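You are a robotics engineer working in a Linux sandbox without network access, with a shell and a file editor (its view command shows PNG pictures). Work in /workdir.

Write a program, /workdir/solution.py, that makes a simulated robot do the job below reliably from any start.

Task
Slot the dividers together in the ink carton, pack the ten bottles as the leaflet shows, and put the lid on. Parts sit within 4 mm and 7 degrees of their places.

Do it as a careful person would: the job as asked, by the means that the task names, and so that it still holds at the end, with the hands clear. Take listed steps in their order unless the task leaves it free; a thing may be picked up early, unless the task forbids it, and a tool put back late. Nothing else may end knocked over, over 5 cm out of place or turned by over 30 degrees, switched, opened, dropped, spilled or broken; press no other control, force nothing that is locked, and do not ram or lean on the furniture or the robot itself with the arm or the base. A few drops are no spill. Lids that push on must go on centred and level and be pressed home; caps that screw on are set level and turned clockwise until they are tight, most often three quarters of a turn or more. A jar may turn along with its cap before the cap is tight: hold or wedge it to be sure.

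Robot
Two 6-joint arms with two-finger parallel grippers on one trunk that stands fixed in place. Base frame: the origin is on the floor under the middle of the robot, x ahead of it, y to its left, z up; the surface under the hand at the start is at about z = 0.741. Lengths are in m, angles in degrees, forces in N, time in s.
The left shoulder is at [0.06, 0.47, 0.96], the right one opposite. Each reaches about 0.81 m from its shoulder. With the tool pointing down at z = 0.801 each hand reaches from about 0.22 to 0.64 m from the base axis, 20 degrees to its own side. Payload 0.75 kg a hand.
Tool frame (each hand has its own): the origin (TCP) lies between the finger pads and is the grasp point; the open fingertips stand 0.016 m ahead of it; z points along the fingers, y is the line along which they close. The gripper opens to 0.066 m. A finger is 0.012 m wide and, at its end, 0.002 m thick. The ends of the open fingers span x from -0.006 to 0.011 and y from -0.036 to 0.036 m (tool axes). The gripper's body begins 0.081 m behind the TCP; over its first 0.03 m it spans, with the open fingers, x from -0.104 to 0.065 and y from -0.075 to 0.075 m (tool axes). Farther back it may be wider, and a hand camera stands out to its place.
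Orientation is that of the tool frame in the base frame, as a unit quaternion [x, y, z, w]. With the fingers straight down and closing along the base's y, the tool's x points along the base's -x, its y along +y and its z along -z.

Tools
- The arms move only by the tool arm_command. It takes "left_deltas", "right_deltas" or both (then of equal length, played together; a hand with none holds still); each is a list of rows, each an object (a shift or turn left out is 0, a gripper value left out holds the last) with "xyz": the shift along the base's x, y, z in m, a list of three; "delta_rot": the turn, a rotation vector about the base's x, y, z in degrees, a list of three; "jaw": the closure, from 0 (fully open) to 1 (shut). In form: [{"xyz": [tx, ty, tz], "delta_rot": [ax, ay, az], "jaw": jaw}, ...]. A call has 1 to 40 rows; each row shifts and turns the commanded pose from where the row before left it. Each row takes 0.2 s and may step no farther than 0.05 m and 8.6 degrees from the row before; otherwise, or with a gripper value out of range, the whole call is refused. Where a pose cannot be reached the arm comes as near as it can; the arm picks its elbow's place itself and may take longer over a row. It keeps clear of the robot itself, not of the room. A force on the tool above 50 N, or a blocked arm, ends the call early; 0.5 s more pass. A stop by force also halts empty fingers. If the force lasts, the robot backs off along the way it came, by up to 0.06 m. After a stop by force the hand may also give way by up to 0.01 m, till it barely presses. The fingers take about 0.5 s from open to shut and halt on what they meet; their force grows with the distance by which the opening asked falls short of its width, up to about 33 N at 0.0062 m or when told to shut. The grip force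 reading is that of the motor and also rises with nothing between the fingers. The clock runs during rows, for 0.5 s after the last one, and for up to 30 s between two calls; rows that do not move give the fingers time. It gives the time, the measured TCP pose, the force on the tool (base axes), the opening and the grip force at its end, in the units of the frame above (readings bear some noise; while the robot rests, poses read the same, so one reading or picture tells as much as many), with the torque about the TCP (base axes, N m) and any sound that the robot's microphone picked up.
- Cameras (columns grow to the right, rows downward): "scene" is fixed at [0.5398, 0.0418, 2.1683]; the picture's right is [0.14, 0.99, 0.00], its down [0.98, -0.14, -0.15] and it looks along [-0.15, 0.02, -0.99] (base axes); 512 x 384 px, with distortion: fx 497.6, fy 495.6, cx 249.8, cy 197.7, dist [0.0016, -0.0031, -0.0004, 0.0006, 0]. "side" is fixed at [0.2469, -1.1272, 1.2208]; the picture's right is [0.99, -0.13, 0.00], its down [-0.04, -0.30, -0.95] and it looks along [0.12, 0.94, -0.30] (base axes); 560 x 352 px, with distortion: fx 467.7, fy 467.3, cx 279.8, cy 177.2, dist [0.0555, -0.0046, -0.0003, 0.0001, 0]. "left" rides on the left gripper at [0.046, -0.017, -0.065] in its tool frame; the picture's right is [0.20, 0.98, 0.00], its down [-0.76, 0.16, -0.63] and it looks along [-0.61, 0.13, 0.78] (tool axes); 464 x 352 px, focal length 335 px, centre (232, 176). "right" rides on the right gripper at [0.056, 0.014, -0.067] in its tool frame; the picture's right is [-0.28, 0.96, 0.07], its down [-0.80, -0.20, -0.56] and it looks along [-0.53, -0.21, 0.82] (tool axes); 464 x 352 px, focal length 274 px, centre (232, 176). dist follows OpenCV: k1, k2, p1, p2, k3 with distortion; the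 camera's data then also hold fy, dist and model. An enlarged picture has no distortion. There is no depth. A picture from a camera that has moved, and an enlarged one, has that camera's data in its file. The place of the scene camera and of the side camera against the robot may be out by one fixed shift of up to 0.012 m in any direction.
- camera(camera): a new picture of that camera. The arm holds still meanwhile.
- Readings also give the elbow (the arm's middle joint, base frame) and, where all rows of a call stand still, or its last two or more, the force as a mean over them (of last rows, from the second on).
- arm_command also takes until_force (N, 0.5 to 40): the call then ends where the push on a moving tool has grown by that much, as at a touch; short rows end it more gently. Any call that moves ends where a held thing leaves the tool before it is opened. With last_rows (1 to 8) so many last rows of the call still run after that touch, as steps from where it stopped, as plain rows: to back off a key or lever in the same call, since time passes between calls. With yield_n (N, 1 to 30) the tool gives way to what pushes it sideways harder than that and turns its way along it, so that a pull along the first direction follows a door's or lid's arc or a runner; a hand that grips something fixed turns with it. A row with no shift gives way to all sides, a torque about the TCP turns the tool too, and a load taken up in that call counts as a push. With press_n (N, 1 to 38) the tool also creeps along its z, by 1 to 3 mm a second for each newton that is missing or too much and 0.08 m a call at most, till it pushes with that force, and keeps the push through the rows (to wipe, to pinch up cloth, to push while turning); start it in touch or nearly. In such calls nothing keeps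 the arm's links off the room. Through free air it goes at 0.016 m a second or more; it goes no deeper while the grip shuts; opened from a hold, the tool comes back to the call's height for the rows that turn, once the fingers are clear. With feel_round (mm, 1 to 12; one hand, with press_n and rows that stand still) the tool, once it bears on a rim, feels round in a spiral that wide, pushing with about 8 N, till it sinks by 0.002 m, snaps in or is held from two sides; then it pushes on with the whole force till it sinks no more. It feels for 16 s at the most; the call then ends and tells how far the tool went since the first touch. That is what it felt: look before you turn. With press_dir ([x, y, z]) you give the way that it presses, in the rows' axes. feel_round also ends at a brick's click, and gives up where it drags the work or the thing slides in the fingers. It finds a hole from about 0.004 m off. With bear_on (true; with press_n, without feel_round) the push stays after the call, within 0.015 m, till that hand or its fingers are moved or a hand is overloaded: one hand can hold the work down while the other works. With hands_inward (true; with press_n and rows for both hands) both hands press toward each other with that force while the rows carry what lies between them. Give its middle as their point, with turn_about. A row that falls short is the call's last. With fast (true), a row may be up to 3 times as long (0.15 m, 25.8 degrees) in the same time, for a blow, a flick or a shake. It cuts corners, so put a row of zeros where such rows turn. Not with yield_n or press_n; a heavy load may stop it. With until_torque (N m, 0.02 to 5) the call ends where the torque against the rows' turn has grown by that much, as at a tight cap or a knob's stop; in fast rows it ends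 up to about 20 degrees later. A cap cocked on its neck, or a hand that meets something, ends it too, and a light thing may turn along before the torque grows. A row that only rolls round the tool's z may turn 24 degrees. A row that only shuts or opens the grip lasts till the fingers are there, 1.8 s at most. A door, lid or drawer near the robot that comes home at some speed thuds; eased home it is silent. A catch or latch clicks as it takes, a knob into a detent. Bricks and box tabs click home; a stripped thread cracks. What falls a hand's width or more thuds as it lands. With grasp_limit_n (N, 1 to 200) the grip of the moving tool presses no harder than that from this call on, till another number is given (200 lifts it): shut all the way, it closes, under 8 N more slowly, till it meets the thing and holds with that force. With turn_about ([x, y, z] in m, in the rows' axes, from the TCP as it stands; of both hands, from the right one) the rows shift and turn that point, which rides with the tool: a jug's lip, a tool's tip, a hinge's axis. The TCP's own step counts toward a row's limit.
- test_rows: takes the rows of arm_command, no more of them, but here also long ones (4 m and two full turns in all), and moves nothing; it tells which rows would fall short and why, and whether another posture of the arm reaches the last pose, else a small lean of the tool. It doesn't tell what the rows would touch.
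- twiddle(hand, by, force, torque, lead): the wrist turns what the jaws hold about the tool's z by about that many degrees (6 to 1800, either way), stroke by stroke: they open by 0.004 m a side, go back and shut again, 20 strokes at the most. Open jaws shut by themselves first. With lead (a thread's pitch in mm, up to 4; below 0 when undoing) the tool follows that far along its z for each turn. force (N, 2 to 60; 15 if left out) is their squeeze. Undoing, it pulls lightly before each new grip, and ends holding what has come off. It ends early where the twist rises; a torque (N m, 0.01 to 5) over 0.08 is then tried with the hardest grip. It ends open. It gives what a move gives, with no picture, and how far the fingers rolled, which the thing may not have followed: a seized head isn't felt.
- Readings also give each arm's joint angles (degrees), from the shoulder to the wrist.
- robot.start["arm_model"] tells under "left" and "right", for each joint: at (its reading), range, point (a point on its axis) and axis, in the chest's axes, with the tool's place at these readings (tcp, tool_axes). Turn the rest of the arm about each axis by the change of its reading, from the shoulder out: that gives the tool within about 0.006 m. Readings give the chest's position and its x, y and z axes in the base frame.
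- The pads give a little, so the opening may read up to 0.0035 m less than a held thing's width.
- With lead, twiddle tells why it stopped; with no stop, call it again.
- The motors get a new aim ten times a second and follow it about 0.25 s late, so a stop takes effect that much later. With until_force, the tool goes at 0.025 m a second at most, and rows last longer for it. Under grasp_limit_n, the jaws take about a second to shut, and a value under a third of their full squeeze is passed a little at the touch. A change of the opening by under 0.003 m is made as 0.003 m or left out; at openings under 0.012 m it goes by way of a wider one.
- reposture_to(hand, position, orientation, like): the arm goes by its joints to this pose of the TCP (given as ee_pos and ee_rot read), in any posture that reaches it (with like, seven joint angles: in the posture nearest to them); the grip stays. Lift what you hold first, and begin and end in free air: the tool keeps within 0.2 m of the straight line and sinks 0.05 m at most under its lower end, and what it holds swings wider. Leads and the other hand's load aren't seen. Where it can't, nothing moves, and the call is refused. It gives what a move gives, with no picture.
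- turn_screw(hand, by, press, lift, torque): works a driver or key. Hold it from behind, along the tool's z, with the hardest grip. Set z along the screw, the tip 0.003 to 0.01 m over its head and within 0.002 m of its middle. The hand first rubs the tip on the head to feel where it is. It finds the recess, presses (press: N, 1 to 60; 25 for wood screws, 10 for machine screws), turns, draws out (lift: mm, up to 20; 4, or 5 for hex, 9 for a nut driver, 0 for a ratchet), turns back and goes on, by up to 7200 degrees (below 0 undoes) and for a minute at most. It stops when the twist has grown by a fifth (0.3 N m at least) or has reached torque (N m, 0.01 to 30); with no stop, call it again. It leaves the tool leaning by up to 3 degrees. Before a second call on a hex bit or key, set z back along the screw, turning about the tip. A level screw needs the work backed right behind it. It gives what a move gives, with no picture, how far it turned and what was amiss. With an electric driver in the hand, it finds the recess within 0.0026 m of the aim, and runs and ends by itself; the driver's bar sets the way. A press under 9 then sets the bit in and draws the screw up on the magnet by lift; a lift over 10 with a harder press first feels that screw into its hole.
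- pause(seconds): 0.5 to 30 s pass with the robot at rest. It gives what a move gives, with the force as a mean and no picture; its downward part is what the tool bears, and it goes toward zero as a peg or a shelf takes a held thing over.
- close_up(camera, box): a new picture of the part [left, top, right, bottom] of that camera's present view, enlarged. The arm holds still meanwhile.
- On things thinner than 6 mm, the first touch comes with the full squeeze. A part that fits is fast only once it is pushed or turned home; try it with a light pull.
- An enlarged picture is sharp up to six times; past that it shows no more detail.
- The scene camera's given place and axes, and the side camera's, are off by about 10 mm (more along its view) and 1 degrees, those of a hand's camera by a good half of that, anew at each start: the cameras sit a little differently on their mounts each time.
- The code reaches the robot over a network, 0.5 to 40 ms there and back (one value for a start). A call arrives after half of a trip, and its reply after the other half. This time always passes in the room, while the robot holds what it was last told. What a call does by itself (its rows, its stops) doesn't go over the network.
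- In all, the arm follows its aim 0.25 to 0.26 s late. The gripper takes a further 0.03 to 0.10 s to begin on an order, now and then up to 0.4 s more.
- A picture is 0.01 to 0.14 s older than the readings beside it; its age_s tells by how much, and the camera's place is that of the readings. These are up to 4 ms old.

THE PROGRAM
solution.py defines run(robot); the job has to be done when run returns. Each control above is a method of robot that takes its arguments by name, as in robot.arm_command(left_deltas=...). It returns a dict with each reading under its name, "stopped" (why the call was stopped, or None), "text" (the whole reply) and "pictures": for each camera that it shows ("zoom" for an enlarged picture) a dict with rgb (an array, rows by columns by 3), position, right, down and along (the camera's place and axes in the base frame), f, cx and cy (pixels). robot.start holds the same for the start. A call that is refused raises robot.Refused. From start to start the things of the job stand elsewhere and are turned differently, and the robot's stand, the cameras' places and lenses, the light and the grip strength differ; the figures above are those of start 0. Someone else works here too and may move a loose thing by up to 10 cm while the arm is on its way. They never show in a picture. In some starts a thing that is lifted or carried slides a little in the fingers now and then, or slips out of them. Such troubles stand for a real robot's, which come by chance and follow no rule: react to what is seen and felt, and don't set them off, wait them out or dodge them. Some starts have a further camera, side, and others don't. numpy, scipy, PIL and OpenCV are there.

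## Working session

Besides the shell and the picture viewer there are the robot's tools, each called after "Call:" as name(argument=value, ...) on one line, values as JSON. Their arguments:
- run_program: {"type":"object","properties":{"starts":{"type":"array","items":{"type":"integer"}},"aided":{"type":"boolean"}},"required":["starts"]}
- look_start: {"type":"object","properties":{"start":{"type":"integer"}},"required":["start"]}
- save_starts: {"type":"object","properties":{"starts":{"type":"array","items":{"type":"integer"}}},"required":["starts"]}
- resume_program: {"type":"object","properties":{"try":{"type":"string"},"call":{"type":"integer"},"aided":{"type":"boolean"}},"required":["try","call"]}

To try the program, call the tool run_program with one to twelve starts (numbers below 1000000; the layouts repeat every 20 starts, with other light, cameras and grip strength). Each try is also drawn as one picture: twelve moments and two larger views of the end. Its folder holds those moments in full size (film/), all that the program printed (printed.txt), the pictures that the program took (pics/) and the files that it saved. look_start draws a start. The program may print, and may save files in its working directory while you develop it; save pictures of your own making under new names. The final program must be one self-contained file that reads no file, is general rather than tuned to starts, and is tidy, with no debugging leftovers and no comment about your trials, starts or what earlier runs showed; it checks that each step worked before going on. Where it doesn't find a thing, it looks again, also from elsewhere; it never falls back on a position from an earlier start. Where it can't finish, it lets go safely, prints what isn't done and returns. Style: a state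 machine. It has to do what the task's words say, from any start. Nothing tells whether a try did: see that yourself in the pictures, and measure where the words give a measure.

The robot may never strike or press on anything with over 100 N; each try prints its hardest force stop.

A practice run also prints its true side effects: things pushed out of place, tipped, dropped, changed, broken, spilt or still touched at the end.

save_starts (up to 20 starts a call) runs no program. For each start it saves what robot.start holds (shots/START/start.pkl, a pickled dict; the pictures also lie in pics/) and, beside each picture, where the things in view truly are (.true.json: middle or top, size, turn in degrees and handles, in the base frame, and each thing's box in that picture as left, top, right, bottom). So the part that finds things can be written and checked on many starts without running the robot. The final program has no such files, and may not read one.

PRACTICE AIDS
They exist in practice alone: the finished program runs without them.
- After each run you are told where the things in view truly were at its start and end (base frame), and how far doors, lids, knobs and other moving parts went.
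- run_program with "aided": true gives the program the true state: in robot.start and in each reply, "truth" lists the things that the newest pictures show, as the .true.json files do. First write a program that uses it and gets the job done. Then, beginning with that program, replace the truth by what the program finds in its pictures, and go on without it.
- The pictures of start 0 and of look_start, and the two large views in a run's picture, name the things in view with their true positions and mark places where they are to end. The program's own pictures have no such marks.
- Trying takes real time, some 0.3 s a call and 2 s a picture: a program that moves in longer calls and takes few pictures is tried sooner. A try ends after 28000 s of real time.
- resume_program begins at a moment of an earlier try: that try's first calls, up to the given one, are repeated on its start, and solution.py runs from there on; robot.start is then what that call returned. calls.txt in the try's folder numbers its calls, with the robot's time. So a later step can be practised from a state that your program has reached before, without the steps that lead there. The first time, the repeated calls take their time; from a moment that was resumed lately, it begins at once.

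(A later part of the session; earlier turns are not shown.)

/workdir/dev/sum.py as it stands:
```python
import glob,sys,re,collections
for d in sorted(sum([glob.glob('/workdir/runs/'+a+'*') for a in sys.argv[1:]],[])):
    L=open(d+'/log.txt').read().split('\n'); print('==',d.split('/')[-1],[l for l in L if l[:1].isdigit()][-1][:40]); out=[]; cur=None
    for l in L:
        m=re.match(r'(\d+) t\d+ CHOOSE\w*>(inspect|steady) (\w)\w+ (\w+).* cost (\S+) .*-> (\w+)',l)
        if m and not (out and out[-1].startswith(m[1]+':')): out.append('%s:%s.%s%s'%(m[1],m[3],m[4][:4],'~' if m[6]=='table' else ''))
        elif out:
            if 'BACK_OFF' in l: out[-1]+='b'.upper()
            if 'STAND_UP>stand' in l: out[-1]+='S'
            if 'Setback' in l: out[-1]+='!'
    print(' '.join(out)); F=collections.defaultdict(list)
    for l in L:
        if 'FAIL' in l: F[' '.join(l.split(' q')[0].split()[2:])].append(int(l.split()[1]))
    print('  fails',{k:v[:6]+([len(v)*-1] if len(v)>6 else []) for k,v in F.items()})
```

Call:
run_program(starts=[200,204,205,206,207,208,209,210,211,212,213,214], aided=true)

```text
start 200: the program ran to its end; ended at 234 s after 133 calls; force stops 0; side effects: none; picture: runs/023_start200/film.png
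truly, at the start (base frame, m): ink carton middle [0.364, 0.112, 0.773], turned 127.0 degrees; long divider middle [0.363, 0.404, 0.778], turned 99.0 degrees; short divider middle [0.223, 0.381, 0.778], turned 99.0 degrees; short divider middle [0.254, 0.407, 0.778], turned 100.0 degrees; short divider middle [0.293, 0.392, 0.778], turned 99.0 degrees; short divider middle [0.328, 0.398, 0.778], turned 99.0 degrees; ink bottle middle [0.543, 0.066, 0.784], turned -74.0 degrees; ink bottle middle [0.256, -0.33, 0.784], turned 19.0 degrees; ink bottle middle [0.332, -0.07, 0.784], turned -103.0 degrees; ink bottle middle [0.424, -0.112, 0.784], turned -78.0 degrees; ink bottle middle [0.53, -0.238, 0.784], turned 69.0 degrees; ink bottle middle [0.437, -0.214, 0.784], turned -76.0 degrees; ink bottle middle [0.534, -0.125, 0.784], turned -100.0 degrees; ink bottle middle [0.355, -0.122, 0.784], turned -165.0 degrees; ink bottle middle [0.253, -0.25, 0.784], turned -95.0 degrees; ink bottle middle [0.382, -0.339, 0.784], turned -117.0 degrees
truly, at the end (base frame, m): ink carton middle [0.334, 0.043, 0.773], turned -135.0 degrees; long divider middle [0.325, 0.052, 0.746], turned 45.0 degrees; short divider middle [0.225, 0.381, 0.778], turned 99.0 degrees; short divider middle [0.257, 0.407, 0.778], turned 99.0 degrees; short divider middle [0.295, 0.393, 0.778], turned 99.0 degrees; short divider middle [0.33, 0.398, 0.778], turned 99.0 degrees; ink bottle middle [0.543, 0.066, 0.784], turned -74.0 degrees; ink bottle middle [0.256, -0.33, 0.784], turned 19.0 degrees; ink bottle middle [0.332, -0.07, 0.784], turned -103.0 degrees; ink bottle middle [0.424, -0.112, 0.784], turned -78.0 degrees; ink bottle middle [0.53, -0.238, 0.784], turned 69.0 degrees; ink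 bottle middle [0.437, -0.214, 0.784], turned -76.0 degrees; ink bottle middle [0.534, -0.125, 0.784], turned -100.0 degrees; ink bottle middle [0.355, -0.122, 0.784], turned -165.0 degrees; ink bottle middle [0.253, -0.25, 0.784], turned -95.0 degrees; ink bottle middle [0.382, -0.339, 0.784], turned -117.0 degrees
89 Setback: the long divider is not between the fingers.
103 Setback: the long divider is not where it was.
117 Setback: the long divider is not where it was.
131 Setback: the long divider is not where it was.
131 Not done, not in place: long divider, short divider, short divider, short divider, short divider, black bottle, black bottle, blue bottle, red bottle, blue bottle, blue bottle, red bottle, red bottle, red bottle, blue bottle, lid.
packed 0 cpu 15

start 204: the program ran to its end; ended at 457 s after 329 calls; force stops 0; side effects: ic stand tipped; ic long is still touched; picture: runs/023_start204/film.png
truly, at the start (base frame, m): ink carton middle [0.466, 0.138, 0.761], turned 83.0 degrees; long divider middle [0.372, 0.425, 0.765], turned -98.0 degrees; short divider middle [0.237, 0.447, 0.765], turned -99.0 degrees; short divider middle [0.271, 0.441, 0.765], turned 81.0 degrees; short divider middle [0.304, 0.436, 0.765], turned 81.0 degrees; short divider middle [0.338, 0.431, 0.765], turned 81.0 degrees; ink bottle middle [0.285, 0.203, 0.771], turned 129.0 degrees; ink bottle middle [0.589, -0.183, 0.771], turned 160.0 degrees; ink bottle middle [0.425, -0.05, 0.771], turned 33.0 degrees; ink bottle middle [0.491, -0.237, 0.771], turned -37.0 degrees; ink bottle middle [0.505, -0.186, 0.771], turned 60.0 degrees; ink bottle middle [0.327, 0.089, 0.771], turned -109.0 degrees; ink bottle middle [0.404, -0.371, 0.771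], turned 117.0 degrees; ink bottle middle [0.378, -0.204, 0.771], turned 103.0 degrees; ink bottle middle [0.319, -0.038, 0.771], turned -171.0 degrees; ink bottle middle [0.527, -0.047, 0.771], turned 86.0 degrees
truly, at the end (base frame, m): ink carton middle [0.349, 0.015, 0.761], turned 30.0 degrees; long divider middle [0.212, 0.67, 1.004], turned 52.0 degrees; short divider middle [0.422, -0.019, 0.858], turned 27.0 degrees; short divider middle [0.411, 0.004, 0.836], turned -153.0 degrees; short divider middle [0.404, 0.03, 0.814], turned -153.0 degrees; short divider middle [0.393, 0.054, 0.793], turned -153.0 degrees; ink bottle middle [0.285, 0.203, 0.771], turned 129.0 degrees; ink bottle middle [0.589, -0.183, 0.771], turned 160.0 degrees; ink bottle middle [0.453, -0.107, 0.771], turned 34.0 degrees; ink bottle middle [0.491, -0.237, 0.771], turned -37.0 degrees; ink bottle middle [0.505, -0.186, 0.771], turned 60.0 degrees; ink bottle middle [0.326, 0.089, 0.771], turned -109.0 degrees; ink bottle middle [0.404, -0.371, 0.771], turned 117.0 degrees; ink bottle middle [0.378, -0.204, 0.771], turned 103.0 degrees; ink bottle middle [0.29, -0.155, 0.771], turned -171.0 degrees; ink bottle middle [0.527, -0.047, 0.771], turned 86.0 degrees
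230 Setback: the long divider does not go in.
263 Setback: not found: short divider.
295 Setback: not found: short divider.
327 Setback: not found: short divider.
327 Not done, not in place: long divider, short divider, short divider, short divider, short divider, black bottle, red bottle, black bottle, red bottle, blue bottle, blue bottle, red bottle, blue bottle, red bottle, blue bottle, lid.
packed 0 cpu 30

start 205: the program ran to its end; ended at 3215 s after 2750 calls; force stops 0; side effects: none; picture: runs/023_start205/film.png
truly, at the start (base frame, m): ink carton middle [0.508, 0.197, 0.763], turned -3.0 degrees; long divider middle [0.458, 0.456, 0.768], turned 64.0 degrees; short divider middle [0.331, 0.517, 0.768], turned -116.0 degrees; short divider middle [0.363, 0.502, 0.768], turned 64.0 degrees; short divider middle [0.395, 0.487, 0.768], turned 64.0 degrees; short divider middle [0.427, 0.471, 0.768], turned 64.0 degrees; ink bottle middle [0.461, -0.198, 0.774], turned 30.0 degrees; ink bottle middle [0.634, 0.015, 0.774], turned -45.0 degrees; ink bottle middle [0.667, -0.182, 0.774], turned -175.0 degrees; ink bottle middle [0.451, -0.346, 0.774], turned -56.0 degrees; ink bottle middle [0.345, 0.164, 0.774], turned -137.0 degrees; ink bottle middle [0.66, -0.05, 0.774], turned 163.0 degrees; ink bottle middle [0.457, 0.029, 0.774], turned -50.0 degrees; ink bottle middle [0.372, -0.172, 0.774], turned 91.0 degrees; ink bottle middle [0.375, -0.009, 0.774], turned 94.0 degrees; ink bottle middle [0.362, -0.226, 0.774], turned -152.0 degrees
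truly, at the end (base frame, m): ink carton middle [0.431, 0.145, 0.763], turned -120.0 degrees; long divider middle [0.431, 0.146, 0.764], turned -120.0 degrees; short divider middle [0.442, 0.164, 0.764], turned 150.0 degrees; short divider middle [0.42, 0.127, 0.764], turned -30.0 degrees; short divider middle [0.399, 0.09, 0.764], turned -29.0 degrees; short divider middle [0.464, 0.202, 0.764], turned -30.0 degrees; ink bottle middle [0.535, -0.259, 0.75], turned 6.0 degrees; ink bottle middle [0.455, 0.233, 0.778], turned -105.0 degrees; ink bottle middle [0.667, -0.182, 0.774], turned -175.0 degrees; ink bottle middle [0.451, -0.346, 0.774], turned -56.0 degrees; ink bottle middle [0.345, 0.164, 0.774], turned -137.0 degrees; ink bottle middle [0.454, -0.17, 0.75], turned 68.0 degrees; ink bottle middle [0.493, 0.209, 0.778], turned 4.0 degrees; ink bottle middle [0.372, -0.172, 0.774], turned 91.0 degrees; ink bottle middle [0.375, -0.009, 0.774], turned 94.0 degrees; ink bottle middle [0.362, -0.226, 0.774], turned -152.0 degrees
77 Setback: the long divider does not sit in the fingers as it should.
881 Setback: the right arm stopped: stopped in row 4 (right hand): the held thing left the tool; the commanded pose is now the measured one.
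914 Setback: not found: blue bottle.
975 Setback: no blue bottle is within reach.
1454 Setback: the blue bottle is not in the fingers.
2104 Setback: the right arm stopped: stopped in row 4 (right hand): the held thing left the tool; the commanded pose is now the measured one.
2748 Setback: the right arm stopped: stopped in row 4 (right hand): the held thing left the tool; the commanded pose is now the measured one.
2748 Not done, not in place: black bottle, black bottle, red bottle, red bottle, red bottle, red bottle, blue bottle, red bottle, lid.
packed 7 cpu 309

start 206: the program ran to its end; ended at 707 s after 557 calls; force stops 0; side effects: none; picture: runs/023_start206/film.png
truly, at the start (base frame, m): ink carton middle [0.437, 0.095, 0.766], turned 130.0 degrees; long divider middle [0.47, 0.339, 0.771], turned 100.0 degrees; short divider middle [0.338, 0.315, 0.771], turned 100.0 degrees; short divider middle [0.371, 0.321, 0.771], turned 100.0 degrees; short divider middle [0.404, 0.327, 0.771], turned 100.0 degrees; short divider middle [0.437, 0.333, 0.771], turned 100.0 degrees; ink bottle middle [0.39, -0.395, 0.776], turned 27.0 degrees; ink bottle middle [0.568, 0.079, 0.776], turned 12.0 degrees; ink bottle middle [0.598, -0.14, 0.776], turned 155.0 degrees; ink bottle middle [0.302, -0.357, 0.776], turned -35.0 degrees; ink bottle middle [0.643, -0.043, 0.776], turned -110.0 degrees; ink bottle middle [0.365, -0.141, 0.776], turned 174.0 degrees; ink bottle middle [0.416, -0.279, 0.776], turned 171.0 degrees; ink bottle middle [0.573, -0.344, 0.776], turned -89.0 degrees; ink bottle middle [0.537, -0.136, 0.776], turned -166.0 degrees; ink bottle middle [0.526, -0.057, 0.776], turned -144.0 degrees
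truly, at the end (base frame, m): ink carton middle [0.348, 0.038, 0.766], turned 76.0 degrees; long divider middle [0.349, 0.039, 0.767], turned 75.0 degrees; short divider middle [0.344, 0.019, 0.767], turned 164.0 degrees; short divider middle [0.354, 0.058, 0.767], turned 170.0 degrees; short divider middle [0.333, -0.021, 0.767], turned 166.0 degrees; short divider middle [0.364, 0.098, 0.767], turned 163.0 degrees; ink bottle middle [0.379, 0.073, 0.78], turned -7.0 degrees; ink bottle middle [0.388, 0.111, 0.78], turned -12.0 degrees; ink bottle middle [0.33, 0.042, 0.78], turned 161.0 degrees; ink bottle middle [0.32, 0.005, 0.78], turned 11.0 degrees; ink bottle middle [0.309, -0.035, 0.78], turned 56.0 degrees; ink bottle middle [0.351, 0.124, 0.78], turned 109.0 degrees; ink bottle middle [0.34, 0.084, 0.78], turned 167.0 degrees; ink bottle middle [0.37, 0.035, 0.78], turned -73.0 degrees; ink bottle middle [0.36, -0.006, 0.78], turned -160.0 degrees; ink bottle middle [0.347, -0.047, 0.78], turned -148.0 degrees
523 Setback: no lid is within reach.
535 Setback: no lid is within reach.
545 Setback: no lid is within reach.
555 Setback: no lid is within reach.
555 Not done, not in place: lid.
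packed 15 cpu 41

start 207: the program ran to its end; ended at 753 s after 578 calls; force stops 0; side effects: none; picture: runs/023_start207/film.png
truly, at the start (base frame, m): ink carton middle [0.384, 0.141, 0.779], turned -176.0 degrees; long divider middle [0.392, 0.364, 0.784], turned 95.0 degrees; short divider middle [0.253, 0.353, 0.784], turned -85.0 degrees; short divider middle [0.288, 0.356, 0.784], turned 95.0 degrees; short divider middle [0.323, 0.359, 0.784], turned 95.0 degrees; short divider middle [0.358, 0.361, 0.784], turned 95.0 degrees; ink bottle middle [0.601, -0.27, 0.79], turned 102.0 degrees; ink bottle middle [0.472, 0.0, 0.79], turned -147.0 degrees; ink bottle middle [0.472, 0.065, 0.79], turned -117.0 degrees; ink bottle middle [0.321, -0.075, 0.79], turned 113.0 degrees; ink bottle middle [0.453, -0.174, 0.79], turned -71.0 degrees; ink bottle middle [0.42, -0.086, 0.79], turned -148.0 degrees; ink bottle middle [0.448, -0.339, 0.79], turned -113.0 degrees; ink bottle middle [0.426, -0.46, 0.79], turned -124.0 degrees; ink bottle middle [0.33, -0.295, 0.79], turned -139.0 degrees; ink bottle middle [0.573, -0.164, 0.79], turned -62.0 degrees
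truly, at the end (base frame, m): ink carton middle [0.308, 0.037, 0.779], turned 90.0 degrees; long divider middle [0.309, 0.037, 0.78], turned 90.0 degrees; short divider middle [0.309, 0.016, 0.78], turned -2.0 degrees; short divider middle [0.309, 0.059, 0.78], turned 179.0 degrees; short divider middle [0.309, -0.027, 0.78], turned -179.0 degrees; short divider middle [0.309, 0.102, 0.78], turned 173.0 degrees; ink bottle middle [0.286, 0.124, 0.793], turned 112.0 degrees; ink bottle middle [0.33, 0.119, 0.793], turned -147.0 degrees; ink bottle middle [0.331, 0.038, 0.793], turned -136.0 degrees; ink bottle middle [0.288, -0.003, 0.793], turned 93.0 degrees; ink bottle middle [0.329, -0.004, 0.793], turned -61.0 degrees; ink bottle middle [0.289, 0.084, 0.793], turned -157.0 degrees; ink bottle middle [0.332, 0.078, 0.793], turned -101.0 degrees; ink bottle middle [0.289, 0.037, 0.793], turned -94.0 degrees; ink bottle middle [0.286, -0.051, 0.793], turned -128.0 degrees; ink bottle middle [0.332, -0.049, 0.793], turned -51.0 degrees
576 The carton is packed and its lid is on.
packed 16 cpu 33

start 208: the program ran to its end; ended at 276 s after 181 calls; force stops 0; side effects: ic long is still touched; picture: runs/023_start208/film.png
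truly, at the start (base frame, m): ink carton middle [0.546, 0.006, 0.768], turned -94.0 degrees; long divider middle [0.44, 0.219, 0.773], turned 60.0 degrees; short divider middle [0.316, 0.289, 0.773], turned -120.0 degrees; short divider middle [0.347, 0.272, 0.773], turned 60.0 degrees; short divider middle [0.378, 0.254, 0.773], turned 60.0 degrees; short divider middle [0.409, 0.236, 0.773], turned 60.0 degrees; ink bottle middle [0.553, -0.271, 0.779], turned 39.0 degrees; ink bottle middle [0.428, -0.035, 0.779], turned 11.0 degrees; ink bottle middle [0.302, -0.118, 0.779], turned 88.0 degrees; ink bottle middle [0.349, -0.259, 0.779], turned 169.0 degrees; ink bottle middle [0.394, 0.043, 0.779], turned 178.0 degrees; ink bottle middle [0.479, -0.161, 0.779], turned 81.0 degrees; ink bottle middle [0.328, -0.003, 0.779], turned 77.0 degrees; ink bottle middle [0.423, -0.259, 0.779], turned -161.0 degrees; ink bottle middle [0.416, -0.183, 0.779], turned -150.0 degrees; ink bottle middle [0.431, -0.114, 0.779], turned -29.0 degrees
truly, at the end (base frame, m): ink carton middle [0.301, 0.059, 0.768], turned -89.0 degrees; long divider middle [0.3, 0.065, 0.889], turned 91.0 degrees; short divider middle [0.312, 0.292, 0.773], turned -120.0 degrees; short divider middle [0.343, 0.274, 0.773], turned 60.0 degrees; short divider middle [0.374, 0.257, 0.773], turned 60.0 degrees; short divider middle [0.405, 0.239, 0.773], turned 60.0 degrees; ink bottle middle [0.553, -0.271, 0.779], turned 39.0 degrees; ink bottle middle [0.428, -0.035, 0.779], turned 11.0 degrees; ink bottle middle [0.302, -0.118, 0.779], turned 88.0 degrees; ink bottle middle [0.349, -0.259, 0.779], turned 169.0 degrees; ink bottle middle [0.394, 0.043, 0.779], turned 178.0 degrees; ink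 bottle middle [0.479, -0.161, 0.779], turned 81.0 degrees; ink bottle middle [0.556, 0.221, 0.779], turned 117.0 degrees; ink bottle middle [0.423, -0.259, 0.779], turned -161.0 degrees; ink bottle middle [0.416, -0.183, 0.779], turned -150.0 degrees; ink bottle middle [0.431, -0.114, 0.779], turned -29.0 degrees
137 Setback: the long divider does not sit in the fingers as it should.
151 Setback: the long divider does not sit in the fingers as it should.
165 Setback: the long divider does not sit in the fingers as it should.
179 Setback: the long divider does not sit in the fingers as it should.
179 Not done, not in place: long divider, short divider, short divider, short divider, short divider, black bottle, black bottle, red bottle, blue bottle, red bottle, blue bottle, blue bottle, blue bottle, red bottle, red bottle, lid.
packed 0 cpu 18

start 209: the program ran to its end; ended at 330 s after 224 calls; force stops 0; side effects: ic carton is still touched; picture: runs/023_start209/film.png
truly, at the start (base frame, m): ink carton middle [0.401, 0.13, 0.767], turned -6.0 degrees; long divider middle [0.467, 0.289, 0.772], turned 78.0 degrees; short divider middle [0.333, 0.316, 0.772], turned 79.0 degrees; short divider middle [0.366, 0.309, 0.772], turned 79.0 degrees; short divider middle [0.4, 0.302, 0.772], turned 79.0 degrees; short divider middle [0.433, 0.295, 0.772], turned 79.0 degrees; ink bottle middle [0.318, -0.184, 0.777], turned 2.0 degrees; ink bottle middle [0.268, -0.272, 0.777], turned -175.0 degrees; ink bottle middle [0.551, 0.083, 0.777], turned 23.0 degrees; ink bottle middle [0.321, -0.054, 0.777], turned 152.0 degrees; ink bottle middle [0.486, -0.279, 0.777], turned 44.0 degrees; ink bottle middle [0.257, -0.14, 0.777], turned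 68.0 degrees; ink bottle middle [0.427, -0.145, 0.777], turned -149.0 degrees; ink bottle middle [0.414, 0.017, 0.777], turned 34.0 degrees; ink bottle middle [0.259, -0.219, 0.777], turned 87.0 degrees; ink bottle middle [0.263, 0.018, 0.777], turned 5.0 degrees
truly, at the end (base frame, m): ink carton middle [0.323, 0.045, 0.795], turned -106.0 degrees; long divider middle [0.467, 0.289, 0.772], turned 78.0 degrees; short divider middle [0.333, 0.316, 0.772], turned 79.0 degrees; short divider middle [0.366, 0.309, 0.772], turned 79.0 degrees; short divider middle [0.4, 0.302, 0.772], turned 79.0 degrees; short divider middle [0.433, 0.295, 0.772], turned 79.0 degrees; ink bottle middle [0.318, -0.184, 0.777], turned 2.0 degrees; ink bottle middle [0.268, -0.272, 0.777], turned -175.0 degrees; ink bottle middle [0.551, 0.083, 0.777], turned 23.0 degrees; ink bottle middle [0.421, -0.346, 0.777], turned 120.0 degrees; ink bottle middle [0.486, -0.279, 0.777], turned 44.0 degrees; ink bottle middle [0.257, -0.14, 0.777], turned 68.0 degrees; ink bottle middle [0.427, -0.145, 0.777], turned -149.0 degrees; ink bottle middle [0.414, 0.017, 0.777], turned 34.0 degrees; ink bottle middle [0.259, -0.219, 0.777], turned 87.0 degrees; ink bottle middle [0.397, -0.245, 0.777], turned -25.0 degrees
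162 Setback: the carton does not go in.
182 Setback: the carton does not go in.
202 Setback: the carton does not go in.
222 Setback: the carton does not go in.
222 Not done, not in place: long divider, short divider, short divider, short divider, short divider, black bottle, blue bottle, black bottle, blue bottle, red bottle, blue bottle, blue bottle, red bottle, red bottle, red bottle, lid.
packed 0 cpu 21

start 210: the program ran to its end; ended at 802 s after 590 calls; force stops 0; side effects: none; picture: runs/023_start210/film.png
truly, at the start (base frame, m): ink carton middle [0.504, 0.229, 0.762], turned 127.0 degrees; long divider middle [0.406, 0.444, 0.767], turned 95.0 degrees; short divider middle [0.268, 0.431, 0.767], turned 95.0 degrees; short divider middle [0.302, 0.434, 0.767], turned 95.0 degrees; short divider middle [0.337, 0.438, 0.767], turned 95.0 degrees; short divider middle [0.371, 0.441, 0.767], turned 95.0 degrees; ink bottle middle [0.339, 0.046, 0.773], turned -148.0 degrees; ink bottle middle [0.362, -0.138, 0.773], turned 91.0 degrees; ink bottle middle [0.406, -0.264, 0.773], turned -127.0 degrees; ink bottle middle [0.576, -0.01, 0.773], turned 153.0 degrees; ink bottle middle [0.415, 0.039, 0.773], turned -154.0 degrees; ink bottle middle [0.522, -0.321, 0.773], turned -117.0 degrees; ink bottle middle [0.439, -0.206, 0.773], turned -111.0 degrees; ink bottle middle [0.484, -0.103, 0.773], turned 149.0 degrees; ink bottle middle [0.495, 0.069, 0.773], turned -75.0 degrees; ink bottle middle [0.345, -0.01, 0.773], turned -62.0 degrees
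truly, at the end (base frame, m): ink carton middle [0.309, 0.047, 0.762], turned 75.0 degrees; long divider middle [0.31, 0.046, 0.763], turned 75.0 degrees; short divider middle [0.304, 0.026, 0.763], turned 166.0 degrees; short divider middle [0.315, 0.067, 0.763], turned 163.0 degrees; short divider middle [0.292, -0.015, 0.763], turned -13.0 degrees; short divider middle [0.326, 0.107, 0.763], turned 165.0 degrees; ink bottle middle [0.353, 0.124, 0.777], turned -154.0 degrees; ink bottle middle [0.3, 0.094, 0.777], turned 107.0 degrees; ink bottle middle [0.287, 0.051, 0.777], turned -34.0 degrees; ink bottle middle [0.264, -0.03, 0.777], turned -84.0 degrees; ink bottle middle [0.319, 0.001, 0.777], turned -160.0 degrees; ink bottle middle [0.312, 0.132, 0.777], turned -102.0 degrees; ink bottle middle [0.341, 0.082, 0.777], turned -107.0 degrees; ink bottle middle [0.33, 0.041, 0.777], turned 143.0 degrees; ink bottle middle [0.306, -0.04, 0.777], turned -90.0 degrees; ink bottle middle [0.278, 0.009, 0.777], turned 2.0 degrees
588 The carton is packed and its lid is on.
packed 16 cpu 38

start 211: the program ran to its end; ended at 413 s after 245 calls; force stops 0; side effects: ic long is still touched; picture: runs/023_start211/film.png
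truly, at the start (base frame, m): ink carton middle [0.485, 0.207, 0.768], turned 53.0 degrees; long divider middle [0.349, 0.41, 0.772], turned 91.0 degrees; short divider middle [0.215, 0.408, 0.772], turned 91.0 degrees; short divider middle [0.249, 0.409, 0.772], turned 91.0 degrees; short divider middle [0.282, 0.409, 0.772], turned 91.0 degrees; short divider middle [0.316, 0.41, 0.772], turned 91.0 degrees; ink bottle middle [0.565, -0.346, 0.778], turned 44.0 degrees; ink bottle middle [0.347, 0.176, 0.778], turned 80.0 degrees; ink bottle middle [0.526, -0.206, 0.778], turned 177.0 degrees; ink bottle middle [0.29, -0.018, 0.778], turned 8.0 degrees; ink bottle middle [0.305, -0.307, 0.778], turned 54.0 degrees; ink bottle middle [0.359, -0.185, 0.778], turned 135.0 degrees; ink bottle middle [0.302, -0.098, 0.778], turned 38.0 degrees; ink bottle middle [0.299, 0.039, 0.778], turned -4.0 degrees; ink bottle middle [0.44, -0.127, 0.778], turned -129.0 degrees; ink bottle middle [0.294, 0.164, 0.778], turned -175.0 degrees
truly, at the end (base frame, m): ink carton middle [0.337, 0.036, 0.768], turned -135.0 degrees; long divider middle [0.215, 0.68, 1.009], turned -128.0 degrees; short divider middle [0.34, 0.242, 0.739], turned -29.0 degrees; short divider middle [0.206, 0.03, 0.739], turned 179.0 degrees; short divider middle [0.436, 0.178, 0.739], turned -1.0 degrees; short divider middle [0.388, 0.087, 0.743], turned 134.0 degrees; ink bottle middle [0.565, -0.346, 0.778], turned 44.0 degrees; ink bottle middle [0.429, 0.224, 0.756], turned 125.0 degrees; ink bottle middle [0.526, -0.206, 0.778], turned 177.0 degrees; ink bottle middle [0.246, -0.17, 0.778], turned -1.0 degrees; ink bottle middle [0.305, -0.307, 0.778], turned 54.0 degrees; ink bottle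 middle [0.359, -0.185, 0.778], turned 135.0 degrees; ink bottle middle [0.302, -0.098, 0.778], turned 38.0 degrees; ink bottle middle [0.286, 0.267, 0.778], turned 22.0 degrees; ink bottle middle [0.44, -0.127, 0.778], turned -129.0 degrees; ink bottle middle [0.337, 0.18, 0.755], turned -45.0 degrees
146 Setback: the carton is not where it was.
179 Setback: not found: black bottle, blue bottle, short divider.
211 Setback: not found: black bottle, blue bottle, short divider.
243 Setback: not found: black bottle, blue bottle, short divider.
243 Not done, not in place: long divider, short divider, short divider, short divider, short divider, black bottle, black bottle, blue bottle, blue bottle, blue bottle, red bottle, red bottle, black bottle, blue bottle, red bottle, lid.
packed 0 cpu 41

start 212: the program ran to its end; ended at 786 s after 610 calls; force stops 0; side effects: none; picture: runs/023_start212/film.png
truly, at the start (base frame, m): ink carton middle [0.49, 0.08, 0.765], turned -32.0 degrees; long divider middle [0.371, 0.301, 0.77], turned 65.0 degrees; short divider middle [0.247, 0.359, 0.77], turned 65.0 degrees; short divider middle [0.278, 0.344, 0.77], turned 65.0 degrees; short divider middle [0.309, 0.33, 0.77], turned 65.0 degrees; short divider middle [0.34, 0.315, 0.77], turned 65.0 degrees; ink bottle middle [0.3, -0.288, 0.775], turned 80.0 degrees; ink bottle middle [0.46, -0.174, 0.775], turned -135.0 degrees; ink bottle middle [0.283, -0.042, 0.775], turned -95.0 degrees; ink bottle middle [0.323, 0.007, 0.775], turned 53.0 degrees; ink bottle middle [0.384, -0.476, 0.775], turned 77.0 degrees; ink bottle middle [0.255, -0.207, 0.775], turned 105.0 degrees; ink bottle middle [0.376, -0.114, 0.775], turned 31.0 degrees; ink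 bottle middle [0.363, -0.343, 0.775], turned 85.0 degrees; ink bottle middle [0.567, -0.214, 0.775], turned 101.0 degrees; ink bottle middle [0.372, -0.18, 0.775], turned 90.0 degrees
truly, at the end (base frame, m): ink carton middle [0.271, 0.038, 0.765], turned -90.0 degrees; long divider middle [0.271, 0.038, 0.766], turned 90.0 degrees; short divider middle [0.271, 0.017, 0.766], turned -179.0 degrees; short divider middle [0.271, 0.059, 0.766], turned 177.0 degrees; short divider middle [0.271, -0.024, 0.766], turned 4.0 degrees; short divider middle [0.271, 0.101, 0.766], turned 174.0 degrees; ink bottle middle [0.293, 0.077, 0.779], turned 149.0 degrees; ink bottle middle [0.251, 0.123, 0.779], turned -115.0 degrees; ink bottle middle [0.292, 0.038, 0.779], turned -105.0 degrees; ink bottle middle [0.294, -0.002, 0.779], turned 52.0 degrees; ink bottle middle [0.249, -0.045, 0.779], turned 137.0 degrees; ink bottle middle [0.25, 0.08, 0.779], turned 115.0 degrees; ink bottle middle [0.292, 0.122, 0.779], turned 100.0 degrees; ink bottle middle [0.251, 0.039, 0.779], turned 115.0 degrees; ink bottle middle [0.249, -0.005, 0.779], turned 121.0 degrees; ink bottle middle [0.294, -0.042, 0.779], turned 111.0 degrees
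608 The carton is packed and its lid is on.
packed 16 cpu 38

start 213: the program ran to its end; ended at 742 s after 542 calls; force stops 0; side effects: none; picture: runs/023_start213/film.png
truly, at the start (base frame, m): ink carton middle [0.392, 0.036, 0.78], turned -97.0 degrees; long divider middle [0.337, 0.302, 0.785], turned 78.0 degrees; short divider middle [0.197, 0.332, 0.785], turned 78.0 degrees; short divider middle [0.232, 0.325, 0.785], turned 78.0 degrees; short divider middle [0.267, 0.317, 0.785], turned 78.0 degrees; short divider middle [0.302, 0.31, 0.785], turned 78.0 degrees; ink bottle middle [0.351, -0.208, 0.791], turned 98.0 degrees; ink bottle middle [0.366, -0.4, 0.791], turned -11.0 degrees; ink bottle middle [0.54, -0.043, 0.791], turned -41.0 degrees; ink bottle middle [0.436, -0.159, 0.791], turned 4.0 degrees; ink bottle middle [0.463, -0.324, 0.791], turned 136.0 degrees; ink bottle middle [0.287, -0.267, 0.791], turned -45.0 degrees; ink bottle middle [0.407, -0.246, 0.791], turned -79.0 degrees; ink bottle middle [0.264, -0.008, 0.791], turned 32.0 degrees; ink bottle middle [0.455, -0.556, 0.791], turned 171.0 degrees; ink bottle middle [0.532, -0.204, 0.791], turned -142.0 degrees
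truly, at the end (base frame, m): ink carton middle [0.275, 0.037, 0.78], turned -90.0 degrees; long divider middle [0.276, 0.038, 0.781], turned 90.0 degrees; short divider middle [0.275, 0.059, 0.781], turned 180.0 degrees; short divider middle [0.275, 0.016, 0.781], turned 180.0 degrees; short divider middle [0.275, 0.103, 0.781], turned 179.0 degrees; short divider middle [0.275, -0.028, 0.781], turned 180.0 degrees; ink bottle middle [0.296, 0.124, 0.795], turned -161.0 degrees; ink bottle middle [0.255, 0.08, 0.795], turned 30.0 degrees; ink bottle middle [0.255, 0.038, 0.795], turned -31.0 degrees; ink bottle middle [0.298, -0.007, 0.795], turned 24.0 degrees; ink bottle middle [0.255, -0.005, 0.795], turned 156.0 degrees; ink bottle middle [0.298, 0.081, 0.795], turned -44.0 degrees; ink bottle middle [0.252, 0.124, 0.795], turned -29.0 degrees; ink bottle middle [0.296, 0.037, 0.795], turned 23.0 degrees; ink bottle middle [0.254, -0.051, 0.795], turned -129.0 degrees; ink bottle middle [0.298, -0.05, 0.795], turned -112.0 degrees
540 The carton is packed and its lid is on.
packed 16 cpu 34

start 214: the program ran to its end; ended at 360 s after 267 calls; force stops 0; side effects: ic short is still touched; picture: runs/023_start214/film.png
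truly, at the start (base frame, m): ink carton middle [0.446, 0.028, 0.768], turned -85.0 degrees; long divider middle [0.403, 0.359, 0.773], turned 123.0 degrees; short divider middle [0.288, 0.285, 0.773], turned 123.0 degrees; short divider middle [0.317, 0.303, 0.773], turned 123.0 degrees; short divider middle [0.346, 0.322, 0.773], turned 123.0 degrees; short divider middle [0.374, 0.34, 0.773], turned 123.0 degrees; ink bottle middle [0.447, -0.169, 0.779], turned -138.0 degrees; ink bottle middle [0.297, -0.385, 0.779], turned 131.0 degrees; ink bottle middle [0.464, -0.328, 0.779], turned 54.0 degrees; ink bottle middle [0.393, -0.15, 0.779], turned -86.0 degrees; ink bottle middle [0.29, -0.03, 0.779], turned 24.0 degrees; ink bottle middle [0.587, -0.121, 0.779], turned -98.0 degrees; ink bottle middle [0.304, 0.165, 0.779], turned 136.0 degrees; ink bottle middle [0.341, -0.258, 0.779], turned -59.0 degrees; ink bottle middle [0.51, -0.241, 0.779], turned 174.0 degrees; ink bottle middle [0.554, 0.051, 0.779], turned 70.0 degrees
truly, at the end (base frame, m): ink carton middle [0.357, 0.038, 0.768], turned -119.0 degrees; long divider middle [0.358, 0.038, 0.769], turned 61.0 degrees; short divider middle [0.287, 0.285, 0.773], turned 123.0 degrees; short divider middle [0.328, -0.016, 0.769], turned 152.0 degrees; short divider middle [0.344, 0.322, 0.773], turned 123.0 degrees; short divider middle [0.384, 0.096, 0.871], turned 151.0 degrees; ink bottle middle [0.447, -0.169, 0.779], turned -138.0 degrees; ink bottle middle [0.297, -0.385, 0.779], turned 131.0 degrees; ink bottle middle [0.464, -0.328, 0.779], turned 54.0 degrees; ink bottle middle [0.393, -0.15, 0.779], turned -86.0 degrees; ink bottle middle [0.292, -0.15, 0.779], turned 14.0 degrees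; ink bottle middle [0.587, -0.121, 0.779], turned -98.0 degrees; ink bottle middle [0.304, 0.165, 0.779], turned 136.0 degrees; ink bottle middle [0.341, -0.258, 0.779], turned -59.0 degrees; ink bottle middle [0.51, -0.241, 0.779], turned 174.0 degrees; ink bottle middle [0.554, 0.051, 0.779], turned 70.0 degrees
223 Setback: the short divider does not sit in the fingers as it should.
237 Setback: the short divider does not sit in the fingers as it should.
251 Setback: the short divider does not sit in the fingers as it should.
265 Setback: the short divider does not sit in the fingers as it should.
265 Not done, not in place: short divider, short divider, short divider, black bottle, black bottle, red bottle, blue bottle, red bottle, blue bottle, blue bottle, blue bottle, red bottle, red bottle, lid.
packed 2 cpu 20
```

```bash
cd /workdir && export OMP_NUM_THREADS=1; python3 dev/sum.py 023 | cut -c1-420; grep -n "PULL_RACK" runs/023*/log.txt | cut -c1-80; awk '/CHOOSE>inspect left long/{f=1} f' runs/023_start204/log.txt | grep -v "see.*short" | head -52 | cut -c1-200
```

```text
== 023_start200 131 t234 GIVE_UP>report 
43:l.cart~ 64:l.long! 101:r.long! 115:r.long! 129:r.long!
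  fails {'long divider': [89, 103, 117, 131]}
== 023_start204 327 t457 GIVE_UP>report 
41:r.blue~ 61:l.cart~ 82:l.long 93:l.longBBBBBBBB!!!!
  fails {'carton': [242], 'rack': [242, 274, 306], 'black bottle': [242]}
== 023_start205 2748 t3215 GIVE_UP>report 
42:l.cart~ 63:l.long!S 112:l.shor 149:l.shor 175:l.shor 199:l.shor 225:l.blue 249:r.blue~ 273:r.blue~ 294:r.blue~ 314:r.blue~ 336:r.blue~ 356:r.blue~ 376:r.blue~ 396:r.blue~ 416:r.blue~ 436:r.blue~ 456:r.blue~ 476:r.blue~ 496:r.blue~ 516:r.blue~ 537:r.blue~ 557:r.blue~ 577:r.blue~ 598:r.blue~ 619:r.blue~ 640:r.blue~ 660:r.blue~ 681:r.blue~ 701:r.blue~ 722:r.blue~ 742:r.blue~ 763:r.blue~ 783:r.blue~ 805:r.blue~ 826:r.
  fails {'long divider': [77], 'blue bottle': [987], 'black bottle': [1467], 'red bottle': [2117]}
== 023_start206 555 t699 GIVE_UP>report 
42:l.cart~ 64:l.longS 99:l.shor 137:l.shor 165:l.shorB 206:l.shor 230:l.blue 256:r.blue 282:r.blue 308:r.blue 332:r.blac 365:r.blac 390:r.red 415:r.red 447:r.red 473:r.red~ 494:r.red!!!!
  fails {}
== 023_start207 576 t753 FINISH>report 
43:r.blue~ 64:l.cart~ 85:l.long 115:l.shor 154:l.shor 189:l.shor 221:l.shor 250:l.red 282:r.red 311:r.red 344:r.red 376:l.blac 404:r.blac 438:r.blue 464:r.blue 497:r.blue 522:r.blue 546:l.lid
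  fails {}
== 023_start208 179 t276 GIVE_UP>report 
43:l.blue~ 64:l.cart~ 87:l.longBB!!!!
  fails {'long divider': [137, 151, 165, 179]}
== 023_start209 222 t330 GIVE_UP>report 
42:r.blue~ 65:r.blue~ 87:l.cart~BBBBBBBB!!!!
  fails {'long divider': [14], 'black bottle': [16, 20, 20, 25, 25, 34], 'blue bottle': [16, 16, 18, 20, 20, 34, -10], 'red bottle': [16, 16, 18, 18, 18, 20, -12], 'carton': [18, 20, 25, 27, 34], 'lid': [22]}
== 023_start210 588 t802 FINISH>report 
43:r.red~ 66:l.blue~ 87:l.cart~ 107:l.longS 143:l.shor 178:l.shor 208:l.shor 232:l.shor 262:l.blue 288:r.blue 313:r.blue 346:r.blue 373:r.blac 406:r.blacB 448:l.red 474:r.red 502:l.red 531:r.red 558:l.lid
  fails {}
== 023_start211 243 t413 GIVE_UP>report 
43:l.blac~ 66:r.red~ 87:l.cart~ 108:l.long 120:l.longB!!!!
  fails {'carton': [146, 158], 'rack': [158], 'black bottle': [158], 'blue bottle': [158], 'red bottle': [158]}
== 023_start212 608 t786 FINISH>report 
43:r.blac~ 63:r.blue~ 84:l.cart~ 105:l.long 134:l.shor 177:l.shor 210:l.shor 234:l.shor 264:r.red 298:r.red 327:r.redB 368:r.red 393:r.blac 420:r.blac 451:r.blue 480:r.blue 505:r.blue 539:r.blue 571:l.lid
  fails {}
== 023_start213 540 t742 FINISH>report 
43:r.blac~ 63:r.cart~ 83:l.long 96:l.long 125:l.shor 161:l.shor 193:l.shor 217:l.shor 245:r.blue 274:r.blue 302:r.blue 329:r.blue 353:r.blac 379:r.blac 405:r.red 430:r.red 459:r.red 483:r.red 509:l.lid
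  fails {}
== 023_start214 265 t360 GIVE_UP>report 
41:r.blue~ 61:r.cart~ 82:l.longBB 146:l.shor 170:l.shorBBB!!!!
  fails {'short divider': [223, 237, 251, 265], 'carton': [235]}
runs/023_start200/log.txt:128:66 t161 PULL_RACK>grasp 
runs/023_start204/log.txt:173:93 t186 PULL_RACK>choose 
runs/023_start205/log.txt:113:65 t159 PULL_RACK>grasp 
runs/023_start206/log.txt:121:66 t153 PULL_RACK>grasp 
runs/023_start207/log.txt:145:87 t176 PULL_RACK>grasp 
runs/023_start208/log.txt:166:89 t186 PULL_RACK>grasp 
runs/023_start210/log.txt:188:109 t208 PULL_RACK>grasp 
runs/023_start211/log.txt:193:120 t251 PULL_RACK>choose 
runs/023_start212/log.txt:180:107 t206 PULL_RACK>grasp 
runs/023_start213/log.txt:173:96 t194 PULL_RACK>choose 
runs/023_start214/log.txt:152:85 t170 PULL_RACK>grasp 
82 t171 CHOOSE>inspect left long divider cost 1.3 at [375.9 432.7] -> seat [0 0 180] q [-58.2 49 66.2 0.6 63.7 -87.4] tilt 0
      mv 83 l [377.5 429.3 869.3] off [2 -0.8 9.4 -0.2 -0.7 -0.3] lead [-0.1 -1.4 1.8 0.6 -2.9 -0.6] +-++-+ gap 66.1 F [11.3 -1.9 -3.1]
    see 84 rack q0.82 n88 [0 0.2 0 0 0 -0.1] sd [0.2 0.1 0.3 0.1 0.1 0.1] 
    see 84 long divider q0.83 n335 [0.1 0.1 0 -0.1 0 0.1] sd [0.3 0.2 0.3 0.2 0.2 0.1] 
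84 t175 INSPECT>pull_rack 
      mv 85 l [372.1 430.8 837.6] off [-3 0.7 2.6 -0.2 -0.6 0] lead [-0.3 1.3 0.8 0.8 -2.4 -1.2] ++++-- gap 28 F [2.1 -1 5]
      mv 86 l [374.7 429 817.4] off [-0.4 -1.1 0.4 -0.1 -0.2 0.2] lead [-0.3 1.5 -0.1 0.9 -2.2 -0.8] -+-+-- gap 28 F [-6.4 1.4 3.8]
      mv 87 l [373.7 430.4 793.8] off [-1.4 0.4 -1.2 0 0.3 -0.2] lead [-0.2 1.4 0.4 1 -2.2 -0.9] ++++-+ gap 28 F [-2.4 -0.7 3.7]
      mv 88 l [376.1 429.6 790.2] off [0.9 -0.4 0.2 0.2 0.2 -0.1] lead [-0.2 1.2 0.2 0.8 -2.6 -1] -+-+-- gap 28 F [-7.5 2 4.1]
      mv 89 l [377.1 429.1 790.1] off [1 -0.5 -0.1 0 -0.3 0.1] lead [-0.1 1.1 0.2 0.7 -2.3 -0.7] -+-+-- gap 5.9 F [-5.3 1.5 4.2]
      mv 90 l [407 424.2 788.2] off [-1.7 -0.3 -2 0.1 0.2 0.1] lead [-0.1 1 -0.1 0.6 -2 -0.6] -+-++- gap 6.2 F [-11.3 2.4 2.7]
      mv 91 l [407.2 424.3 788.2] off [0.2 0 0 0.1 0 0.1] lead [0 0.9 0 0.4 -2 -0.2] -+-++- gap 28 F [0.6 -0.2 0.1]
      mv 92 l [411.2 424 820.1] off [3.8 -0.1 1.9 -0.2 -0.4 -0.2] lead [-0.2 -1.5 0.6 0.8 -2.1 -1.1] ---++- gap 28 F [-0.7 -0.2 -6.7]
      mv 93 l [410.9 424.7 860.1] off [-0.3 0.9 0 0.1 0 0.5] lead [-0.3 -1.4 0.5 0.6 -2.1 -0.6] ---++- gap 66.1 F [-0.4 0.5 -8.7]
93 t186 PULL_RACK>choose 
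93 t186 CHOOSE>inspect left long divider cost 1.2 at [405.5 427.8] -> seat [0 0 180] q [-58.2 49 66.2 0.6 63.7 -87.4] tilt 0
      mv 94 l [406 425.2 860.5] off [1 0.1 0.5 0.2 -0.4 0] lead [0 -1.3 1.1 0 -2.3 0] +-+--+ gap 66.1 F [12.2 -2.1 -3.3]
    see 95 rack q0.78 n85 [-0.3 6.7 0 0 0 0.9] sd [0.2 0.1 0.3 0.1 0.1 0.2] 
    see 95 long divider q0.67 n480 [-3.7 -3.8 -0.1 5.1 -0.4 -0.9] sd [0.4 0.2 0.5 0.2 0.3 0.1] 
95 t187 INSPECT>grasp 
      mv 96 l [407.8 420.9 833] off [-3.4 0 -1.5 -0.2 0.4 0] lead [-0.2 1.1 -0.1 0.3 -1.8 -0.5] -+--+- gap 28 F [-9.1 2.1 1.1]
      mv 97 l [410.6 420.5 816.7] off [0.9 -0.7 0.1 -0.2 -0.2 -0.1] lead [-0.2 1 0.6 0.8 -2 -0.7] -+++-- gap 28 F [2 0.7 4.5]
      mv 98 l [407.6 421 794.5] off [-0.2 -0.6 -0.2 -0.2 -0.1 0] lead [-0.2 1.1 0.5 1 -1.8 -0.9] -+++-- gap 28 F [2.7 -0.8 3.7]
      mv 99 l [407.1 422.3 789.5] off [-0.3 0.6 -0.2 0.3 0.1 0] lead [-0.1 1 0.5 0.6 -2 -0.5] -+++-- gap 28 F [1.4 0 4]
      mv 100 l [407 422.3 788.9] off [-0.1 0 -0.6 0 0 0.1] lead [-0.1 0.9 0.5 0.6 -1.9 -0.4] -+++-- gap 1.4 F [-0.9 0.7 3.9]
      mv 101 l [408.1 422 814.8] off [1 -0.3 0.3 -0.1 0.2 0] lead [-0.2 -1.5 0.3 0.7 -2 -0.7] ---++- gap 1.4 F [-1 0 -8.5]
      mv 102 l [409.9 421.3 895.3] off [2.6 -0.4 -0.4 0.1 0.1 0] lead [-0.1 -1.8 0.5 0.3 -1.8 -0.1] ----++ gap 1.7 F [-0.4 -0.2 -9.4]
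102 t195 GRASP>carry 
      mv 103 l [355.6 24 875.9] off [1.8 2.1 -11.8 0.6 -0.3 0.2] lead [-0.2 0.3 -0.4 -0.3 -0.5 -0.2] -+--+- gap 1.4 F [-9.9 16.2 -0.8]
103 t201 CARRY>align 
    see 104 long divider q0.72 n155 [-1.8 0.6 -0.7 0.5 -1.3 0.1] sd [0.6 0.1 0.6 0.1 0.6 0.2] 
      mv 105 l [355.9 21.2 873.3] off [-0.6 -2.1 0.6 0.1 -0.1 0.1] lead [0.2 -2.1 0.9 -0.5 -1.2 0.5] +-+--+ gap 1.4 F [9.8 -14.8 0.4]
      mv 106 l [355.2 22.6 861.8] off [-1.3 -0.6 2.1 -0.4 0 0.1] lead [0.3 0.7 0.5 -0.3 -0.9 0.6] +++--+ gap 1.4 F [3.2 -7.7 11.6]
    see 107 long divider q0.69 n156 [-0.7 -0.4 -0.2 -0.2 0.3 -0.1] sd [0.6 0.1 0.7 0.2 0.6 0.2] 
    see 107 carton q0.56 n200 [-0.3 7.4 -0.5 0 0.1 1.7] sd [7 0.1 0.2 0.1 0.1 0.2] 
      mv 108 l [360.3 17.2 861.7] off [-0.3 -0.4 13.7 -0.6 -0.3 -0.4] lead [0.3 2.1 -0.1 0.1 -1.3 -0.1] ++-++- gap 1.7 F [-11.3 16.4 16.4]
      mv 109 l [360.6 16.9 861.8] off [0.2 -0.9 0.1 -0.2 -0.1 -0.1] lead [0.3 2.1 0 0.1 -1.1 -0.3] ++-++- gap 1.7 F [-9.2 11.5 15.6]
      mv 110 l [360.6 17 861.6] off [0.1 -0.8 -0.1 -0.2 -0.2 0.2] lead [0.4 2.1 -0.1 0.1 -0.8 0] ++-++- gap 1.4 F [-10.9 13.3 13.9]
      mv 111 l [360.7 17 861.7] off [0.3 -0.8 0 -0.1 0 0.2] lead [0.4 2 0.1 0.1 -0.8 0.4] ++-+++ gap 1.4 F [-4.4 4.7 15.3]
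      mv 112 l [360.6 17.3 861.6] off [0.1 -0.4 -0.1 0.1 0 -0.4] lead [0.4 1.9 0.4 0 -1 0.1] ++-+++ gap 1.4 F [-10 12.1 13.7]
112 t207 ALIGN>lower est [0.1 0.5 75.3 0.3 0.1 -0.3] true-est [-2.4 -0.1 1.8] tilt 1
      mv 113 l [362.3 15.5 860.6] off [1.7 -2.1 22.6 -1.4 -1.2 0.1] lead [0.5 4.5 1 -0.2 -2 0.3] ++++-+ gap 1.7 F [-0.6 -1.5 44.2]
113 t209 LOWER>back_off est [-0.6 4.3 74.3 1.8 0.2 0.1] true-est [-1.6 -1 2.8] tilt 1
      mv 114 l [362.9 21.3 882.6] off [2.2 3.8 -5.4 0.5 -0.2 0.4] lead [0.2 -2.1 -0.7 -0.4 -0.2 0.1] +--++- gap 1.4 F [0.2 0.5 -6.6]
114 t211 BACK_OFF>align 
    see 115 long divider q0.71 n154 [-0.1 0 0.1 -0.1 0 0] sd [0.6 0.1 0.8 0.2 0.6 0.2] 
      mv 116 l [360 20.1 861.8] off [-0.9 2.5 -11 1 0.9 0.2] lead [-0.1 1 0 -0.5 -0.8 0.3] -++--+ gap 1.4 F [-0.2 1.3 13.6]
      mv 117 l [360.8 15.8 862.7] off [0 -1.7 2.9 -0.2 -0.3 -0.2] lead [0 -2 0.3 -0.4 -0.9 0.4] --++-+ gap 1.4 F [10.9 -17.5 -1.9]
    see 118 long divider q0.70 n154 [0 0.1 0.1 0.1 -0.1 0.1] sd [0.6 0.1 0.8 0.2 0.6 0.2] 
    see 118 carton q0.56 n204 [0.1 1 0.1 0 0 -0.3] sd [7.2 0.1 0.2 0.1 0.1 0.1] 
      mv 119 l [361.1 14.7 861] off [-0.2 -1.9 13.3 -0.9 -0.3 0] lead [0.3 2.2 0.5 -0.4 -1.5 0.4] +++--+ gap 1.7 F [2.4 -5.3 22.9]
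      mv 120 l [361.1 14.6 861] off [0 -1.9 0 -0.4 -0.1 0] lead [0.3 2.2 0.5 0 -0.6 0.5] ++++++ gap 1.7 F [2.9 -6.9 21.9]
```

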